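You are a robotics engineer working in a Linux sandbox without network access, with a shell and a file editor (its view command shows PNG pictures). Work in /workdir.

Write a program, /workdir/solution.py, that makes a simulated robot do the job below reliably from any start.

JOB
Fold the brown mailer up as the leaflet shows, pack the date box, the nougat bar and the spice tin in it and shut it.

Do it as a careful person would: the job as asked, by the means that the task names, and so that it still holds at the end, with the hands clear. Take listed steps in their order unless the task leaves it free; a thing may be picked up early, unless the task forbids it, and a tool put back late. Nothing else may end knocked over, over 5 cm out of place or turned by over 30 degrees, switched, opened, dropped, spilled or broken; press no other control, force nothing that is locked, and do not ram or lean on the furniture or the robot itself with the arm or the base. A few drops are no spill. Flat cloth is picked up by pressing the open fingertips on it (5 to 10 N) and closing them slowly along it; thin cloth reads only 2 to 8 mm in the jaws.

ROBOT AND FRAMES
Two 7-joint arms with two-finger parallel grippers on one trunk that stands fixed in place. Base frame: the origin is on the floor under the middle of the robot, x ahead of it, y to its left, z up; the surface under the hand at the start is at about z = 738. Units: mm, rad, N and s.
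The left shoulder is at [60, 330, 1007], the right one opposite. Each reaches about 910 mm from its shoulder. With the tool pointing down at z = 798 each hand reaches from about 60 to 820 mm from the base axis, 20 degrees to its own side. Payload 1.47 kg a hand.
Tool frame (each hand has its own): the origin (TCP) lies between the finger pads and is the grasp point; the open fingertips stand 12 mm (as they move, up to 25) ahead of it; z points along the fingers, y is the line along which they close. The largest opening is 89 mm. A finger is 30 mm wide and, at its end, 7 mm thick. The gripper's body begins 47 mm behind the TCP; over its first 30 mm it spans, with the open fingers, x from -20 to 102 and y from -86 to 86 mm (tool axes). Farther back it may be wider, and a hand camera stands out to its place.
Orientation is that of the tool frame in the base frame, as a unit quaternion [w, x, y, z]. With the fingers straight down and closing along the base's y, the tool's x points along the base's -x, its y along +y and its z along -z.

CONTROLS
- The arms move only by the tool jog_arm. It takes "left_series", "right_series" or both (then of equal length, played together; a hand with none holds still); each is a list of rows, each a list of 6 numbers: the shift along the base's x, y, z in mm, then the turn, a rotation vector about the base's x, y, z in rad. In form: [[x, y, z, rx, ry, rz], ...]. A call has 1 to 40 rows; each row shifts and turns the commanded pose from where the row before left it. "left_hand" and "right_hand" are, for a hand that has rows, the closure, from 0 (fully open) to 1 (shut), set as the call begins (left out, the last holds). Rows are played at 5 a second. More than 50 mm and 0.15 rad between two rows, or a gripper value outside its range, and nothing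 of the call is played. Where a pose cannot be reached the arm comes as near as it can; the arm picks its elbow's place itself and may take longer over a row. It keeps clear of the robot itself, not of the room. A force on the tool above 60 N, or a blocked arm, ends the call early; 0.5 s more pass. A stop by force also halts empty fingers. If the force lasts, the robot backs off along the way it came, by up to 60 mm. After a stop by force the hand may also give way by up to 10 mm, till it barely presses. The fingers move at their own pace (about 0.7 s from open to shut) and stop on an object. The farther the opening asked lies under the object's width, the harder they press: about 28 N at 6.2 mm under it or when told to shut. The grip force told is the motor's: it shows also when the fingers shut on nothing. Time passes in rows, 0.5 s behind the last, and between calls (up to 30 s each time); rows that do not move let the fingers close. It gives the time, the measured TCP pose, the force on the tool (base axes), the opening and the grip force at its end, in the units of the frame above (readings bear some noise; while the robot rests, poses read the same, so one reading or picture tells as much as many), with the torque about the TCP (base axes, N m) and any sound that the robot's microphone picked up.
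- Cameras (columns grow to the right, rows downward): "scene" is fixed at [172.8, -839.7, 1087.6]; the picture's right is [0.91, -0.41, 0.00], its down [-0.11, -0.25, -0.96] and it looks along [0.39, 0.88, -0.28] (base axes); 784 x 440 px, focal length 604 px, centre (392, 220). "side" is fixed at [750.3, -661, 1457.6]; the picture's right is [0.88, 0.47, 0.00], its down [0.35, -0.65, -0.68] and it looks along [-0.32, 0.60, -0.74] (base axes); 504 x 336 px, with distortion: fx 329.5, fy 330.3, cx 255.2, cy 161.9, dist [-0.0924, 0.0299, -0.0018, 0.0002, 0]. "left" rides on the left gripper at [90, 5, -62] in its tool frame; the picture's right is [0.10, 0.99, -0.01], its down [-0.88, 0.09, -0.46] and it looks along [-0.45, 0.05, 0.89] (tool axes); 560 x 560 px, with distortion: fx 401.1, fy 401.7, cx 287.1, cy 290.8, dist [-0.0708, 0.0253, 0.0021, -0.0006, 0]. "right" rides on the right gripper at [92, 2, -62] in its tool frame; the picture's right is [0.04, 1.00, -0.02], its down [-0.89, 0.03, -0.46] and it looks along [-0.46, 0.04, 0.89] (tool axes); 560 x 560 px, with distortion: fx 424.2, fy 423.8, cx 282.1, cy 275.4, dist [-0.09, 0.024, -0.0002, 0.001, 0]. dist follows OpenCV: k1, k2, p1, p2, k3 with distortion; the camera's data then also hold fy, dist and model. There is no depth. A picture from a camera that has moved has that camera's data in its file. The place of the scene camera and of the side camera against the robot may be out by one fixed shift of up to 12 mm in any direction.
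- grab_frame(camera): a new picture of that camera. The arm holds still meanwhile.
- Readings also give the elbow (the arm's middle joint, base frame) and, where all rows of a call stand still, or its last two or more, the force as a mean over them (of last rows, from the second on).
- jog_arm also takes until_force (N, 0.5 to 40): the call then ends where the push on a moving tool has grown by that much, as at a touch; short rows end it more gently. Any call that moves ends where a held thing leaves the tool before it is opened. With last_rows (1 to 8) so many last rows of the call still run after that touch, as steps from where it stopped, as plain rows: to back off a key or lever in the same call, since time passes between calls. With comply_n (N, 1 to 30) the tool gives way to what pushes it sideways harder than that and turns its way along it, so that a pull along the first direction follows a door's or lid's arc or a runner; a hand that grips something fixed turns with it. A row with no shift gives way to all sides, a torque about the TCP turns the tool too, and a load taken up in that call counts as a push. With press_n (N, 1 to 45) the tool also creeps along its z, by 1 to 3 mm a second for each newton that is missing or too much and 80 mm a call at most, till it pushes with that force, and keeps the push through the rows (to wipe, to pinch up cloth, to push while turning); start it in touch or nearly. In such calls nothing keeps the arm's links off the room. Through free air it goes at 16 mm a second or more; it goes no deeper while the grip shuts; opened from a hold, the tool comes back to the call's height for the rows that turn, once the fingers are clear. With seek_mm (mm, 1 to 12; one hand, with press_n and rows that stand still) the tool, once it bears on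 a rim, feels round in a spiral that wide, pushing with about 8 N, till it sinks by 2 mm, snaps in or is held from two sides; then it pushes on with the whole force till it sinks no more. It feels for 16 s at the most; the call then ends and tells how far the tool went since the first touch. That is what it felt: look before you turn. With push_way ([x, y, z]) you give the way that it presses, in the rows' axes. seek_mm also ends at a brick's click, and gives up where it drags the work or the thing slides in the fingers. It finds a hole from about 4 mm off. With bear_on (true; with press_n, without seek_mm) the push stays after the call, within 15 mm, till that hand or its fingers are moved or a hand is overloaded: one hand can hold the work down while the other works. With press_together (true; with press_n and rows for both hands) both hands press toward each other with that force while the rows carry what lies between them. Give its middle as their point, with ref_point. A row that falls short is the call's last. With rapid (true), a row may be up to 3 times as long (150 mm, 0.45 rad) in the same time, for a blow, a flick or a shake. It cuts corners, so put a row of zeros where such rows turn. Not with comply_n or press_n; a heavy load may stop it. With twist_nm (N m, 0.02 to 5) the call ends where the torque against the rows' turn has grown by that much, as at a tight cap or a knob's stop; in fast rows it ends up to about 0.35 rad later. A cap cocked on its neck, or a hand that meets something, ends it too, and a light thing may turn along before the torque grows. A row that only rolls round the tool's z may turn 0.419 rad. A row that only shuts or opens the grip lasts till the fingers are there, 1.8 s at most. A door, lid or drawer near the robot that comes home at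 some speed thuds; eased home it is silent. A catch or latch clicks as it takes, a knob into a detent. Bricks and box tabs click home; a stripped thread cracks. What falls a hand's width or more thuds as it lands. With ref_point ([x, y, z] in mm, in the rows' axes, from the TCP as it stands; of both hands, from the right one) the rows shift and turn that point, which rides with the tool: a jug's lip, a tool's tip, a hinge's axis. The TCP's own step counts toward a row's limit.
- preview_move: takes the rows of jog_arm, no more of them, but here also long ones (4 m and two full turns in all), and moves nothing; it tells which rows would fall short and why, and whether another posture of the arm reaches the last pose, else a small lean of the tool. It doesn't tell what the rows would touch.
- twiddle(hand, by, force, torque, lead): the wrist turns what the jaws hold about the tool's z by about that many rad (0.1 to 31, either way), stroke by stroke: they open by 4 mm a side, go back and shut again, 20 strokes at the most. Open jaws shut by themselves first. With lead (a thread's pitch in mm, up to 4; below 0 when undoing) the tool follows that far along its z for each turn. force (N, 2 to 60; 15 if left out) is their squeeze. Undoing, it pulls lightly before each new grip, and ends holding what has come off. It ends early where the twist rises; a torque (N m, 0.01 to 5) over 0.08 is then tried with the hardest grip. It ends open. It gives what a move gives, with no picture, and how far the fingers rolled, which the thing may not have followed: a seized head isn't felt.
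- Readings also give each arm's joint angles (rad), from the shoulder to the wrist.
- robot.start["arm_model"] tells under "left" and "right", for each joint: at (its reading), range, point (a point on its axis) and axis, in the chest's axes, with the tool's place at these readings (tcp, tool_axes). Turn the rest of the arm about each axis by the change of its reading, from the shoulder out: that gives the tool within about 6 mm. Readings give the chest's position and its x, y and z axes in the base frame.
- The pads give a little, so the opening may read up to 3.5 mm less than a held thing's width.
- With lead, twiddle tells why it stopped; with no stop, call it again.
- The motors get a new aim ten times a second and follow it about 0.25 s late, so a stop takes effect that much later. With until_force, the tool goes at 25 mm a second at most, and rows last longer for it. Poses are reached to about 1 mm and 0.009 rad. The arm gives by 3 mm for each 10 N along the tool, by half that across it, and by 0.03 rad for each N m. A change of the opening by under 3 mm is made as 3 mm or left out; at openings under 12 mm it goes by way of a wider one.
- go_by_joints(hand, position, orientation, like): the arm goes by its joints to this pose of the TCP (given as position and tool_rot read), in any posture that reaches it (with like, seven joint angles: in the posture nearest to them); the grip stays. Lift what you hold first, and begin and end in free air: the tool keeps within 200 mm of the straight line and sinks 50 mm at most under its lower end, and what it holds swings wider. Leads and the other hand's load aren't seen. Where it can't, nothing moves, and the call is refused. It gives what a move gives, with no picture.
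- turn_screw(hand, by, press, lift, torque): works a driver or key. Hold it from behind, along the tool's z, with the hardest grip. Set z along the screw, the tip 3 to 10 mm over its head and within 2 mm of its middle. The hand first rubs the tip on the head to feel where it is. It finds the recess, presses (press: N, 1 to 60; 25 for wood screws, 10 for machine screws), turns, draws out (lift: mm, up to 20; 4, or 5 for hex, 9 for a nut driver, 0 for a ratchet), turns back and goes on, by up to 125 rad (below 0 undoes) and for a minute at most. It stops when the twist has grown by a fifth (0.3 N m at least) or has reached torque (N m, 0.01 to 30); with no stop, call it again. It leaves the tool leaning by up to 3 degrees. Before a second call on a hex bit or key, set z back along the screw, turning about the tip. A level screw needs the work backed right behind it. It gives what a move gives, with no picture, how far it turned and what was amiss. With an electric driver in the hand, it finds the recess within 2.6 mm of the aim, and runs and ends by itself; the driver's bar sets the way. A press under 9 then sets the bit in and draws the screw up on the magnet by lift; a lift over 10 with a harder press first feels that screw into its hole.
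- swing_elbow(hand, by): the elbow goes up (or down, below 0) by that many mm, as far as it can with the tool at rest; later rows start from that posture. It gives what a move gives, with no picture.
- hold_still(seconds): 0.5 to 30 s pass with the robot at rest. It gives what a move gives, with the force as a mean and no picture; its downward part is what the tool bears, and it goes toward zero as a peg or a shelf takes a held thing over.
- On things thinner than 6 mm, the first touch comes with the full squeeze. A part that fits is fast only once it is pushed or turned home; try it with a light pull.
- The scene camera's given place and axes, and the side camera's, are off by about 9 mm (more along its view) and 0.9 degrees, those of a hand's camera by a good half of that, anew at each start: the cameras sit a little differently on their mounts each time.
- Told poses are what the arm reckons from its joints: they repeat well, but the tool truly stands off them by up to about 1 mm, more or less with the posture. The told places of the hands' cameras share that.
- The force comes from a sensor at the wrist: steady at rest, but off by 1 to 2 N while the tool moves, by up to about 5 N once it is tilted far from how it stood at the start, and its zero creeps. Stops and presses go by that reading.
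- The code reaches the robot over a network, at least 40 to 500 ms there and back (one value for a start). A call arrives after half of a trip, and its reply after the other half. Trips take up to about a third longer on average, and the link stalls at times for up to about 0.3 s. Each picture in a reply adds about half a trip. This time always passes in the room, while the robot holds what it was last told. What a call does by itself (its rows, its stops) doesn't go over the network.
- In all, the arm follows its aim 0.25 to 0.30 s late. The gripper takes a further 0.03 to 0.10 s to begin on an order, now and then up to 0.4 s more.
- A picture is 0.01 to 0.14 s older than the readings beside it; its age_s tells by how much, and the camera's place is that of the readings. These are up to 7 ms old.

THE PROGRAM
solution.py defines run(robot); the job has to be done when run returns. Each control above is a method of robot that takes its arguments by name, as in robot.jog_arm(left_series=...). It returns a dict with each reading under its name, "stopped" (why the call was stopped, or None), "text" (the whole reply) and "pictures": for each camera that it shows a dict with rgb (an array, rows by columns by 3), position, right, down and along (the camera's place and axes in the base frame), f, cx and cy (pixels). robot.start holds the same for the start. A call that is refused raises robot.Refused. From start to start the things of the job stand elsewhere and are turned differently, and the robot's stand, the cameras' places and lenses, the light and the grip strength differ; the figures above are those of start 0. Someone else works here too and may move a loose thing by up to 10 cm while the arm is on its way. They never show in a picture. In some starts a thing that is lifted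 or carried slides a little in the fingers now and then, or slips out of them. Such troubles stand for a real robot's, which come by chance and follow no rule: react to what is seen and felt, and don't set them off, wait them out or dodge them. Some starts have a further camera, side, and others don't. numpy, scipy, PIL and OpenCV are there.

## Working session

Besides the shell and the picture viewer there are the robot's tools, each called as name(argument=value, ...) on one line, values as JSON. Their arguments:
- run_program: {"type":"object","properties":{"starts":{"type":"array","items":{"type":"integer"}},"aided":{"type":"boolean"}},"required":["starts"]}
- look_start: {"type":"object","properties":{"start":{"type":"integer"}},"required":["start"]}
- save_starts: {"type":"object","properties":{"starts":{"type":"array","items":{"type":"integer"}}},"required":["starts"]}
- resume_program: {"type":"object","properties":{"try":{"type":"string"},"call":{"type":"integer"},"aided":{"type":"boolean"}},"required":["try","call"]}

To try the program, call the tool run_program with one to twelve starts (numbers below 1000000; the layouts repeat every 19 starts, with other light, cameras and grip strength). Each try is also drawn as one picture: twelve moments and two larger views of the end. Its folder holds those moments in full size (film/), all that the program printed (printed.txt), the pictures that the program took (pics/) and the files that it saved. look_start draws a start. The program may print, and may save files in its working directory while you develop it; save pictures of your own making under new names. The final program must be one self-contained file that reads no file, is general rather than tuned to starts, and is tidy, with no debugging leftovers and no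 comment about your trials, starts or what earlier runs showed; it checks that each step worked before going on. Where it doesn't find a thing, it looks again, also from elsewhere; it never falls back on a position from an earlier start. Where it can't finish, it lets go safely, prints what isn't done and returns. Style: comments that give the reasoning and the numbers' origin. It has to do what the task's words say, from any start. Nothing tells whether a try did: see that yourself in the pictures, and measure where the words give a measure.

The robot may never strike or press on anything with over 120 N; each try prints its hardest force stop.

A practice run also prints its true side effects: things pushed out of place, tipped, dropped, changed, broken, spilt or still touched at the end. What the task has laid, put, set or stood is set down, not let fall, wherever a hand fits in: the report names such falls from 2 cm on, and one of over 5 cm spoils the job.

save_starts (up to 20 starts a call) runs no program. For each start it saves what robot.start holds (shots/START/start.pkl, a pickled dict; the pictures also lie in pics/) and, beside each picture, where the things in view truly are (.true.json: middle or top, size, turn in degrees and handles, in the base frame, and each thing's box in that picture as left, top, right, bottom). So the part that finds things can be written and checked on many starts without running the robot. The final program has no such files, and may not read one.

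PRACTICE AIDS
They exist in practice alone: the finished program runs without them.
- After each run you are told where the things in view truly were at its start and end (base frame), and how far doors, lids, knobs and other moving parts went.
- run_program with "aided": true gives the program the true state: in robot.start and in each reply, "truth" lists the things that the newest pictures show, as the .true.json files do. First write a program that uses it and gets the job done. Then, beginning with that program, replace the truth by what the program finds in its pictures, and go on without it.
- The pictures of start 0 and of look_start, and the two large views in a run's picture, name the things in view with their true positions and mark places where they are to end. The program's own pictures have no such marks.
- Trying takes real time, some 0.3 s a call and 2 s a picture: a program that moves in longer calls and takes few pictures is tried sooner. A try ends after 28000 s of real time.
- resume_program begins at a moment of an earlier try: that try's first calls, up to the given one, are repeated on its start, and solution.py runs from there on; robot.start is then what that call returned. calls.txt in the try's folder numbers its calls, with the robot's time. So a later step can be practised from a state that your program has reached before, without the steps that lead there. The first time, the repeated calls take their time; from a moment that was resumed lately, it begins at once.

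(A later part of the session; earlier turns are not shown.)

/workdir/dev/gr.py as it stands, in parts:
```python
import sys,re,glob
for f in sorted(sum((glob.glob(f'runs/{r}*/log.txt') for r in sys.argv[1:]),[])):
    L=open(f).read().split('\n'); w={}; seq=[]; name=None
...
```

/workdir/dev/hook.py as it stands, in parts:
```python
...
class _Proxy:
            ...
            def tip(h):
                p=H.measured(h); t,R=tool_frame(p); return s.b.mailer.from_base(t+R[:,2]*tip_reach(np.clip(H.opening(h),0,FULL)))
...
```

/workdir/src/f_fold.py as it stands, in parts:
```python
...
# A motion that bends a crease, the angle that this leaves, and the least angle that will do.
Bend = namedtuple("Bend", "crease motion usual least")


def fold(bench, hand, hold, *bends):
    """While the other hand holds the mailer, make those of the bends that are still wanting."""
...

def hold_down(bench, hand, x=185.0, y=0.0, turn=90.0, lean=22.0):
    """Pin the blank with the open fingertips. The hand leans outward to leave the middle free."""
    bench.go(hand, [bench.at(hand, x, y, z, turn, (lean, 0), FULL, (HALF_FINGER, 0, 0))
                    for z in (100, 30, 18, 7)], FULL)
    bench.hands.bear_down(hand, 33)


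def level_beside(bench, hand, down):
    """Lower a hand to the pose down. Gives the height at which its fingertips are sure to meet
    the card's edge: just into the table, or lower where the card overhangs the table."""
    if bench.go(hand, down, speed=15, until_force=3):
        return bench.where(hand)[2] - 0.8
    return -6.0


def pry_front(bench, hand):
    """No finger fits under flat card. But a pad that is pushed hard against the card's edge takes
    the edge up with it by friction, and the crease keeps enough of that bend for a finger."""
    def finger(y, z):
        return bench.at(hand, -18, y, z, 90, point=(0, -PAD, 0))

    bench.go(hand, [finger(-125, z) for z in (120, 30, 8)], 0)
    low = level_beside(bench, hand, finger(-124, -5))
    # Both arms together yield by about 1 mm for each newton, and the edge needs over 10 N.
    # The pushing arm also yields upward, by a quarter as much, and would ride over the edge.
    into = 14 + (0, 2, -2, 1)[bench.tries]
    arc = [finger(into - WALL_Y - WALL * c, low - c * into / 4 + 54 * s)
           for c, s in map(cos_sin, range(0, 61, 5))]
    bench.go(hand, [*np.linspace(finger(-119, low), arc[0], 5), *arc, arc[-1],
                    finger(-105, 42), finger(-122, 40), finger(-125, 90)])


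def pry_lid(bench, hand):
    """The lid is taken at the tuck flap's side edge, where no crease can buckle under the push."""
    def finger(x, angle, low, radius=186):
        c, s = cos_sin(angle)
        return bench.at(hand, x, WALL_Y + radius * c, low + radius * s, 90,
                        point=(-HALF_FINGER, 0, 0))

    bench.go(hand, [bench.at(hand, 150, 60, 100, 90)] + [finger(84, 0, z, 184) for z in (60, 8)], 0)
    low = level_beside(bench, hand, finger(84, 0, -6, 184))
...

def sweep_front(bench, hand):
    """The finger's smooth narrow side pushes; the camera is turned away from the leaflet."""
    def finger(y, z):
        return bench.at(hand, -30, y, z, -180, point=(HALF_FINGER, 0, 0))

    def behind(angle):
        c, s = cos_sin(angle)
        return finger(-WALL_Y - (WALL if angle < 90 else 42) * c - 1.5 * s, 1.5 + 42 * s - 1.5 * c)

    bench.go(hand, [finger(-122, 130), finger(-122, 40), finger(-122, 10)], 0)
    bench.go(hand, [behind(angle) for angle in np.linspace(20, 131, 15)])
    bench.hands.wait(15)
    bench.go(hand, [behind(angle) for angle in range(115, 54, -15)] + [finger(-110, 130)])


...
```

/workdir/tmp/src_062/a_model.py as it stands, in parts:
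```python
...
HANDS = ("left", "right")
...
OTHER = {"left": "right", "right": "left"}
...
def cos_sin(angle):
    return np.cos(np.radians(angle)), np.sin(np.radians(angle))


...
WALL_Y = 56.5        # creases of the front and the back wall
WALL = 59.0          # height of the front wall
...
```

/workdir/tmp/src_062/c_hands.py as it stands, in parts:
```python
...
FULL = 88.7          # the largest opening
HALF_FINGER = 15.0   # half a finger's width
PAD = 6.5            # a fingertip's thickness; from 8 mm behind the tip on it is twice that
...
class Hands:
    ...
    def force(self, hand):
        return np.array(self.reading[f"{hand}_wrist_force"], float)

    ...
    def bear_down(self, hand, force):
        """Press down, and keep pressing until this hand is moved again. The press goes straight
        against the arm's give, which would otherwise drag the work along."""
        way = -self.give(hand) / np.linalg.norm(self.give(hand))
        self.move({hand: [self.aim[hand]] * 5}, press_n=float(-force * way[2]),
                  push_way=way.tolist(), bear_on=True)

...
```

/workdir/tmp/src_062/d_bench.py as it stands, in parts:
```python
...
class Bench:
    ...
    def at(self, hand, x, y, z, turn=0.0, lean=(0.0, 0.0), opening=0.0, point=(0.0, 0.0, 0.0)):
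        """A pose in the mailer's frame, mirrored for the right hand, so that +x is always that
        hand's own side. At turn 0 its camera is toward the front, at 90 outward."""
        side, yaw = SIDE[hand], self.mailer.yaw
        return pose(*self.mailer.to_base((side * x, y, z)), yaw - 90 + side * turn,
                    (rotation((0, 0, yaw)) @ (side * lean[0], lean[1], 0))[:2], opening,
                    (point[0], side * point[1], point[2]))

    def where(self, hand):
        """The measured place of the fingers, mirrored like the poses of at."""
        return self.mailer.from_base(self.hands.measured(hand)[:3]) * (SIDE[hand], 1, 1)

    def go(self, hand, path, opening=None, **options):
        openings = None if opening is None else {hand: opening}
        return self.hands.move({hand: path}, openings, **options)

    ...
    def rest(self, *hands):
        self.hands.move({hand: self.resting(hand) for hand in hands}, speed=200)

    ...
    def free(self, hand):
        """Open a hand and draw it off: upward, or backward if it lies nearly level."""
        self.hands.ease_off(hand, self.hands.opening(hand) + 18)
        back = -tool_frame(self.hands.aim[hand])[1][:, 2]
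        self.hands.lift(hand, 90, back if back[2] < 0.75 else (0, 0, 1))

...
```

```bash
cd /workdir && grep -n "stops so far\|text" dev/hook.py | cut -c1-220; for f in runs/038*/log.txt runs/040*/log.txt runs/0[5-6]*/log.txt; do awk -v f=$f '/^== 4 /{on=1} /^== 5 /{on=0} on&&/level_beside/{getline; sub(/.* R\[/,"R[",$0); sub(/w.*/,"",$0); p=$0; g=1} on&&g&&/^@/{l=$0; y=$6; sub(/.*F=[^ ]*/,"",l); print f, p, y, l; g=0}' $f; done | sed 's/runs\///; s/\/log.txt//; s/_start/_/' | cut -c1-80
```

```text
33:            ex=[l for l in r['text'].split('\n') if not l.startswith(('left_','right_','chest','time_s')) and 'joints allow' not in l]
040_0 R[-79.8 244.1 -8.1]F[-7 1 1] 86.1]  B=15(14)
040_10 R[-84.3 242.2 0.4]F[-17 -2 9] 88.1]  B=14(14)
040_5 R[-79.3 243.7 -8.0]F[-6 1 0] 85.2]  B=11(11)
050_1 R[-80.8 242.2 -8.9]F[-8 1 1] 86.0]  B=16(14)
054_4 R[-80.5 244.1 -9.3]F[-9 1 2] 87.0]  B=16(14)
054_6 R[-80.2 242.9 -8.3]F[-7 1 0] 88.6]  B=14(14)
054_7 R[-81.3 243.5 -8.7]F[-11 -1 0] 87.5]  B=13(15)
058_11 R[-81.3 242.8 -0.2]F[-11 0 7] 88.6]  B=9(10)
058_12 R[-81.7 244.0 -8.1]F[-10 0 2] 86.6]  B=15(14)
058_14 R[-84.5 242.2 -0.2]F[-17 -2 9] 88.6]  B=14(13)
058_32 R[-81.2 243.3 -8.1]F[-9 0 0] 86.9]  B=16(14)
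058_8 R[-82.5 242.1 -0.1]F[-14 -0 9] 86.8]  B=8(9)
058_8 R[-79.9 243.1 -0.4]F[-13 2 10] 83.5]  B=13
058_9 R[-77.8 244.7 -8.9]F[-7 0 0] 86.0]  B=16(14)
062_13 R[-79.8 243.3 -8.6]F[-7 1 0] 87.6]  B=15(14)
062_15 R[-72.9 246.2 -3.4]F[-5 1 -0] 84.4]  B=8(8)
062_16 R[-80.1 241.6 -8.0]F[-8 1 3] 88.9]  B=15(15)
062_20 R[-80.7 245.1 -8.4]F[-10 -1 0] 86.3]  B=15(14)
062_21 R[-80.7 242.8 -8.0]F[-7 1 1] 89.5]  B=13(14)
062_24 R[-82.0 244.6 -2.8]F[-9 0 2] 87.1]  B=14(14)
062_29 R[-80.9 242.0 -0.0]F[-9 1 7] 89.8]  B=15(14)
062_36 R[-81.0 242.3 -8.5]F[-8 2 0] 86.7]  B=16(14)
066_41 R[-81.7 244.8 -8.1]F[-10 1 2] 87.2]  B=16
066_44 R[-84.8 242.1 -8.9]F[0 -0 0] 87.7] 
066_44 R[-80.5 245.5 -8.9]F[-9 1 0] 85.2]  B=15
066_46 R[-81.1 243.2 0.6]F[-9 0 7] 84.8]  B=10
066_47 R[-80.4 240.9 -6.0]F[-12 -0 7] 86.7]  B=16
066_49 R[-81.0 243.1 0.1]F[-10 1 7] 86.2]  B=10
066_50 R[-80.4 243.8 -8.7]F[-7 2 1] 85.6]  B=14
066_54 R[-81.8 243.5 -6.2]F[-12 0 6] 87.0]  B=16
```

```bash
cd /workdir && cp -r src tmp/src_066
sed -i "s/and 'joints allow' not in l\]/and 'joints allow' not in l and not l.startswith('stops so far')]/" dev/hook.py
python - <<'E'
import sys; sys.path.insert(0,'dev')
from ed import edit
s=open('src/f_fold.py').read()
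a=s.index('def hold_down'); b=s.index('def sweep_front')
new='''def hold_down(bench, hand, x=185.0, y=0.0, turn=90.0, lean=22.0):
    """Pin the blank with the open fingertips. The hand leans outward to leave the middle free."""
    bench.go(hand, [bench.at(hand, x, y, z, turn, (lean, 0), FULL, (HALF_FINGER, 0, 0))
                    for z in (100, 30, 18, 7)], FULL)
    bench.hands.bear_down(hand, HOLD)


def pry_lid(bench, hand):
    """No finger fits under flat card. But a finger that is pushed against the card's edge takes
    the edge up with it by friction, and the crease keeps enough of that bend for a finger. The lid
    is taken at the tuck flap's side edge, where no crease can buckle under the push."""
    def finger(x, angle, low, radius=186):
        c, s = cos_sin(angle)
        return bench.at(hand, x, WALL_Y + radius * c, low + radius * s, 90,
                        point=(-HALF_FINGER, 0, 0))

    bench.go(hand, [bench.at(hand, 150, 60, 100, 90)] + [finger(84, 0, z, 184) for z in (60, 8)], 0)
    # The tips go just into the table, or lower where the lid overhangs it.
    touched = bench.go(hand, finger(84, 0, -6, 184), speed=15, until_force=3)
    low = bench.where(hand)[2] - 0.8 if touched else -6.0
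    # The edge is at x = 75. How far the blank twists away depends on the table's friction.
    for x in (67, 64, 61):
        x -= bench.tries
        bench.go(hand, finger(x, 0, low), speed=15)
        if np.linalg.norm(bench.hands.force(hand)[:2]) > 8 + 2 * touched:
            break
    bench.go(hand, [finger(x, angle, low) for angle in (*range(2, 54, 3), 53, 44, 34, 25)]
             + [finger(90, 22, low), finger(130, 30, low)])


def lift_lid(bench):
    """The holding hand stands close to the back crease, so that the push twists it least."""
    bench.rest(*HANDS)
    fold(bench, "right", partial(hold_down, x=-10, y=17, turn=0, lean=0),
         Bend("back", pry_lid, 12, 7))


def rock(bench, hand, lean):
    """Lean the holding hand toward the lid, about the back edge of its fingertips."""
    rocked = bench.hands.aim[hand].copy()
    rocked[4:6] = bench.at(hand, 0, 0, 0, lean=(0, lean))[4:6]
    bench.go(hand, [rocked] * 2)
    bench.hands.bear_down(hand, HOLD)


def pry_front(bench, hand):
    """The short front wall is too stiff to be taken up by a fingertip's very end. But when the
    hand on the bent back crease rocks back, the bottom springs up with it, and the front edge
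    meets the finger some 20 mm above its tip. A push of about 10 N then buckles the wall upward."""
    tipped = 8

    def finger(angle, into, above=0):
        c, s = cos_sin(tipped + angle)
        return bench.at(hand, 26, into - WALL_Y - WALL * c,
                        2 * WALL_Y * cos_sin(tipped)[1] + WALL * s - 19 + above, 90, (15, 0),
                        point=(0, -2 * PAD, 0))

    bench.go(hand, [finger(0, -10, above) for above in (120, 30, 0)], 0)
    rock(bench, OTHER[hand], tipped)
    # Both arms together yield by about 1 mm for each newton.
    bench.go(hand, [finger(0, 0), finger(0, 6)]
             + [finger(angle, np.interp(angle, [25, 60], [13 + bench.tries, 7]))
                for angle in (*range(0, 61, 5), 60)]
             + [finger(45, 0), finger(25, -12), finger(25, -14, 70)])
    rock(bench, OTHER[hand], -2)


def lift_front(bench):
    """The holding fingertips lie across the back crease, on either side of the line of the push."""
    fold(bench, "right", partial(hold_down, x=-10, y=WALL_Y + 3, turn=-180, lean=0),
         Bend("front", pry_front, 29, 20))


'''
s=s[:a]+new+s[b:]
s=s.replace('''Bend = namedtuple("Bend", "crease motion usual least")
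''','''Bend = namedtuple("Bend", "crease motion usual least")
HOLD = 33.0   # the press that keeps the blank from sliding on a slippery table
''')
open('src/f_fold.py','w').write(s)
E
grep -n "lift_front\|lift_lid\|level_beside" src/*.py dev/*.py | cut -c1-150
```

```text
src/f_fold.py:60:def lift_lid(bench):
src/f_fold.py:97:def lift_front(bench):
src/g_run.py:173:         ("lift the front wall's edge", lift_front),
src/g_run.py:174:         ("lift the lid's edge", lift_lid),
```

```bash
cd /workdir && sed -i '173{h;d};174{G}' src/g_run.py && sed -n 168,200p src/g_run.py && dev/mk first=3 last=5 run=066_start38 spy=pry_front,rock
```

```text
# The job

STEPS = [("find the things", find_things),
         ("lay the blank out", lay_out),
         ("measure the blank", calibrate),
         ("lift the lid's edge", lift_lid),
         ("lift the front wall's edge", lift_front),
         ("fold up the front and the back wall", fold_walls),
         ("fold in the right ears", partial(fold_ears, hand="right")),
         ("fold in the left ears", partial(fold_ears, hand="left")),
         ("raise the left outer wall", partial(start_side_wall, hand="left")),
         ("fold the right side wall", partial(fold_side_wall, hand="right", hold=hold_upright)),
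         ("fold the left side wall", partial(fold_side_wall, hand="left", hold=pinch_wall)),
         ("fold the tuck flap and the left wing", fold_left_flaps),
         ("fold the right wing and lean the lid back", fold_right_flaps),
         *((f"pack the {name}", partial(pack, name=name)) for name in GOODS),
         ("shut the lid", shut_lid)]


def run(robot):
    bench = Bench(robot)
    for number, (task, step) in enumerate(STEPS):
        for bench.tries in range(4):
            try:
                step(bench)
                break
            except (Setback, robot.Refused) as setback:
                print(f"Setback while trying to {task}: {setback}")
                bench.let_go()
        else:
            print("Not done:", "; ".join(task for task, _ in STEPS[number:]))
            return
    print("The mailer is folded, packed and shut.")
resume at call 140
```

resume_program(try="066_start38", call=140, aided=true)

```text
start 38: the program ran to its end; ended at 425 s after 70 calls; force stops 2, the hardest at 60 N; side effects: none; picture: runs/075_start38/film.png
truly, at the start (base frame, mm): brown mailer middle [526.0, -83.0, 740.0], turned 13.0 degrees; date box middle [646.0, 200.0, 747.0], turned -87.0 degrees; brown mailer inside top [525.0, -79.0, 741.0], turned 13.0 degrees; nougat bar middle [544.0, -395.0, 747.0], turned -104.0 degrees; spice tin middle [423.0, -280.0, 748.0], turned 29.0 degrees; brown mailer lid middle [488.0, 82.0, 740.0], turned to -0.0 degrees (shut 90.0, open 0.0); brown mailer back wall middle [507.0, 0.0, 740.0], turned to -0.0 degrees (shut 90.0, open 0.0); brown mailer left lid wing middle [390.0, 60.0, 740.0], turned to 0.0 degrees (shut 90.0, open 0.0); brown mailer left back ear middle [398.0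, -26.0, 740.0], turned to 0.0 degrees (shut 90.0, open 0.0); brown mailer tuck flap middle [470.0, 160.0, 740.0], turned to -0.0 degrees (shut 90.0, open 0.0); brown mailer right lid wing middle [586.0, 105.0, 740.0], turned to 0.0 degrees (shut 90.0, open 0.0); brown mailer right back ear middle [617.0, 24.0, 740.0], turned to 0.0 degrees (shut 90.0, open 0.0); brown mailer left outer wall middle [409.0, -110.0, 740.0], turned to -0.0 degrees (shut 90.0, open 0.0); brown mailer left wall top middle [378.0, -117.0, 740.0], turned to -0.0 degrees (shut 90.0, open 0.0); brown mailer left inner wall middle [347.0, -124.0, 740.0], turned to 0.0 degrees (shut 90.0, open 0.0); brown mailer right outer wall middle [643.0, -56.0, 740.0], turned to -0.0 degrees (shut 90.0, open 0.0)
truly, at the end (base frame, mm): brown mailer middle [514.0, 3.0, 740.0], turned 82.0 degrees; date box middle [697.0, 262.0, 747.0], turned -45.0 degrees; brown mailer inside top [510.0, 4.0, 741.0], turned 82.0 degrees; nougat bar middle [544.0, -395.0, 747.0], turned -104.0 degrees; spice tin middle [411.0, -309.0, 748.0], turned 31.0 degrees; brown mailer right inner wall middle [540.0, 185.0, 740.0], turned to 0.0 degrees (shut 90.0, open 0.0); brown mailer right wall top middle [536.0, 154.0, 740.0], turned to 0.0 degrees (shut 90.0, open 0.0); brown mailer left inner wall middle [488.0, -179.0, 740.0], turned to 0.0 degrees (shut 90.0, open 0.0); brown mailer left wall top middle [493.0, -148.0, 740.0], turned to 0.0 degrees (shut 90.0, open 0.0); brown mailer right outer wall middle [531.0, 122.0, 740.0], turned to 0.1 degrees (shut 90.0, open 0.0); brown mailer left front ear middle [582.0, -120.0, 740.0], turned to 0.0 degrees (shut 90.0, open 0.0); brown mailer left outer wall middle [497.0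, -116.0, 740.0], turned to 0.1 degrees (shut 90.0, open 0.0); brown mailer right front ear middle [614.0, 102.0, 740.0], turned to 0.0 degrees (shut 90.0, open 0.0); brown mailer right back ear middle [447.0, 126.0, 741.0], turned to 0.0 degrees (shut 90.0, open 0.0); brown mailer left back ear middle [415.0, -96.0, 741.0], turned to 0.0 degrees (shut 90.0, open 0.0); brown mailer right lid wing middle [360.0, 127.0, 746.0], turned to 0.1 degrees (shut 90.0, open 0.0)
truly, parts that move: brown mailer lid turns from 90 (shut) to 0 (open) degrees: -0 at the start, -1.6 to 0.5 on the way, 0.1 at the end; brown mailer back wall turns from 90 (shut) to 0 (open) degrees: -0 at the start, -0 to 3.6 on the way, 3.1 at the end; brown mailer left lid wing turns from 90 (shut) to 0 (open) degrees: 0 at the start, 0 to 0 on the way, -0 at the end; brown mailer left back ear turns from 90 (shut) to 0 (open) degrees: 0 at the start, 0 to 0 on the way, 0 at the end; brown mailer tuck flap turns from 90 (shut) to 0 (open) degrees: -0 at the start, -0.6 to -0 on the way, -0.6 at the end; brown mailer right lid wing turns from 90 (shut) to 0 (open) degrees: 0 at the start, 0 to 0.1 on the way, 0.1 at the end; brown mailer right back ear turns from 90 (shut) to 0 (open) degrees: 0 at the start, 0 to 0 on the way, 0 at the end; brown mailer left outer wall turns from 90 (shut) to 0 (open) degrees: -0 at the start, -0 to 0.1 on the way, 0.1 at the end
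Setback while trying to lift the lid's edge: the back crease isn't bent far enough
Setback while trying to lift the lid's edge: the back crease isn't bent far enough
Setback while trying to lift the lid's edge: stopped in row 7 (left hand): the force on the tool passed its limit at 60 N (the readings are from after the stop); the commanded pose is now the measured one
Setback while trying to lift the lid's edge: stopped in row 7 (left hand): the force on the tool passed its limit at 60 N (the readings are from after the stop); the commanded pose is now the measured one
Not done: lift the lid's edge; lift the front wall's edge; fold up the front and the back wall
```

```bash
cd /workdir && grep -v -E "/look|/rest|/lift|let_go|ease_off" $(ls -d runs/* | tail -1)/log.txt | cut -c1-165 | head -60
```

```text
== 3 lift the lid's edge (try 0) call 140 t261
@143 look [520.8 0.3 738.6 90.1] err[0.4 -0.6 -0.2] sh[0.79 0.79] 
 144 hold_down:1102 t272 L[-10.4 32.0 7.2]F[-0 0 0]w88.8/0 
 145 hold_down:1104/bear_down t274 L[-7.6 34.0 1.7]F[-0 -2 23]w90.4/1.5 
@147 look [520.1 0.2 738.6 90.2] err[-0.3 -0.8 -0.0] sh[0.61 0.61 0.61 0.61] 
 148 pry_lid:1116 t280 L[-7.6 33.4 1.4]F[-1 -4 29]w90.4/2.5 R[-100.0 241.6 7.1]F[-1 0 0]w0.0/16 
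 149 pry_lid:1118 t282 L[-7.5 33.4 1.3]F[-1 -4 29]w90.8/2.2 R[-99.9 241.3 -6.4]F[-0 0 1]w0.0/16 
 150 pry_lid:1123 t284 L[-6.3 35.1 0.4]F[1 -1 30]w91.1/3.2 R[-84.3 243.9 -7.6]F[-4 1 1]w0.0/15 
 151 pry_lid:1123 t286 L[-5.4 35.1 0.0]F[2 -0 32]w91.7/2.5 R[-82.3 244.7 -7.4]F[-5 1 1]w0.0/15 
 152 pry_lid:1123 t287 L[-4.8 35.3 -0.3]F[3 0 32]w91.7/2.7 R[-79.6 244.6 -7.4]F[-5 1 0]w0.0/15 
 153 pry_lid:1126 t294 L[-4.4 35.2 -0.5]F[2 -0 32]w91.7/2.6 R[-146.3 217.3 86.8]F[-0 0 0]w0.0/16 
@156 look [518.2 0.5 738.6 87.7] err[-0.2 -0.5 -0.1] sh[0.49 0.62 0.49 0.62] 
## Setback while trying to lift the lid's edge: the back crease isn't bent far enough
== 3 lift the lid's edge (try 1) call 160 t310
@163 look [517.6 0.4 738.6 87.7] err[0.2 0.1 -0.1] sh[0.76 0.76] 
 164 hold_down:1102 t320 L[-10.0 32.1 5.8]F[-0 -0 0]w88.8/0 
 165 hold_down:1104/bear_down t322 L[-8.0 33.4 1.5]F[-1 -4 24]w90.4/1.7 
@167 look [517.4 -0.2 738.6 87.7] err[-0.0 -0.6 0.0] sh[0.62 0.62 0.62 0.62] 
 168 pry_lid:1116 t328 L[-7.4 33.4 1.3]F[-1 -4 30]w90.4/2.5 R[-99.8 240.7 7.0]F[0 0 0]w0.0/12 
 169 pry_lid:1118 t330 L[-7.4 33.4 1.3]F[-1 -4 30]w90.4/2.6 R[-100.4 240.6 -7.3]F[-0 -0 0]w0.0/12 
 170 pry_lid:1123 t332 L[-6.3 35.0 0.2]F[0 -2 30]w91.7/3.5 R[-84.0 243.4 -7.8]F[-4 1 2]w0.0/15 
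 171 pry_lid:1123 t334 L[-5.2 35.0 -0.3]F[2 -1 33]w91.7/3 R[-81.5 243.9 -7.9]F[-5 1 0]w0.0/15 
 172 pry_lid:1123 t335 L[-4.6 34.9 -0.6]F[3 -1 33]w91.7/3 R[-78.8 244.1 -8.0]F[-5 2 1]w0.0/15 
 173 pry_lid:1126 t342 L[-4.2 34.9 -0.6]F[3 -1 32]w91.7/3.1 R[-144.9 217.0 86.0]F[-0 0 0]w0.0/12 
@176 look [515.3 -0.8 738.6 85.0] err[-0.3 -1.0 0.2] sh[0.52 0.62 0.52 0.62] B=4(3)
## Setback while trying to lift the lid's edge: the back crease isn't bent far enough
== 3 lift the lid's edge (try 2) call 180 t359
@183 look [514.6 -1.3 738.6 84.8] err[0.6 -0.6 -0.1] sh[0.73 0.73] B=4
 184 hold_down:1102 t368 L[-10.3 31.8 6.2]F[-0 0 -0]w88.8/0 
 185 hold_down:1104/bear_down t370 L[-7.6 33.7 2.0]F[-1 -2 26]w90.1/1.4 
@187 look [514.3 -1.7 738.6 84.9] err[-0.1 -0.9 0.2] sh[0.62 0.62 0.62 0.62] B=4(3)
 188 pry_lid:1116 t376 L[-8.0 33.7 1.2]F[-2 -1 30]w90.8/2.2 R[-100.0 240.7 4.8]F[-0 0 0]w0.0/17 
 189 pry_lid:1118 t378 L[-8.0 33.7 1.2]F[-2 -2 30]w90.8/2.3 R[-100.1 239.7 -8.7]F[-1 0 0]w0.0/17 
 190 pry_lid:1123 t381 R[-82.9 241.6 -9.3]F[-0 0 0]w0.0/17 stopped in row 7 (left hand): the force on the tool passed its limit at 60 N (the readings are from after 
## Setback while trying to lift the lid's edge: stopped in row 7 (left hand): the force on the tool passed its limit at 60 N (the readings are from after the stop); 
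== 3 lift the lid's edge (try 3) call 195 t393
@198 look [514.5 1.2 738.6 83.4] err[0.3 -0.2 -0.0] sh[0.72 0.72] B=4
 199 hold_down:1102 t402 L[-10.4 31.5 6.1]F[-1 0 0]w88.8/0.1 
 200 hold_down:1104/bear_down t404 L[-7.8 34.0 2.1]F[0 -1 26]w90.1/1.1 
@202 look [514.1 0.9 738.6 83.5] err[-0.1 -0.5 0.1] sh[0.58 0.58 0.58 0.58] B=4(4)
 203 pry_lid:1116 t410 L[-8.3 33.6 1.0]F[-2 -2 31]w90.4/2.4 R[-100.2 242.3 7.5]F[-0 0 1]w0.0/17 
 204 pry_lid:1118 t412 L[-8.4 33.7 1.0]F[-1 -2 31]w90.8/2.1 R[-100.3 241.7 -7.1]F[-0 -0 0]w0.0/17 
 205 pry_lid:1123 t414 R[-86.6 245.1 -8.3]F[-0 0 0]w0.0/17 stopped in row 7 (left hand): the force on the tool passed its limit at 60 N (the readings are from after 
## Setback while trying to lift the lid's edge: stopped in row 7 (left hand): the force on the tool passed its limit at 60 N (the readings are from after the stop); 
## Not done: lift the lid's edge; lift the front wall's edge; fold up the front and the back wall
## end t425 real 175 cpu 3
```

```bash
cd /workdir; wc -l src/*; ls dev; ls -d runs/* 2>/dev/null | tail -5; ls
```

```text
  168 src/a_model.py
  231 src/b_vision.py
  189 src/c_hands.py
  128 src/d_bench.py
  354 src/e_goods.py
  449 src/f_fold.py
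  200 src/g_run.py
 1719 total
cam.py
ed.py
gr.py
hook.py
lf
lg
ls
mk
mont.py
pl.py
sc.py
sim.py
sl
sm
ss
st
stand.py
tg.py
xl
xlib.py
xp.py
runs/071_start38
runs/072_start38
runs/073_start38
runs/074_start38
runs/075_start38
dev
pics
runs
shots
solution.py
src
start0
tmp
```

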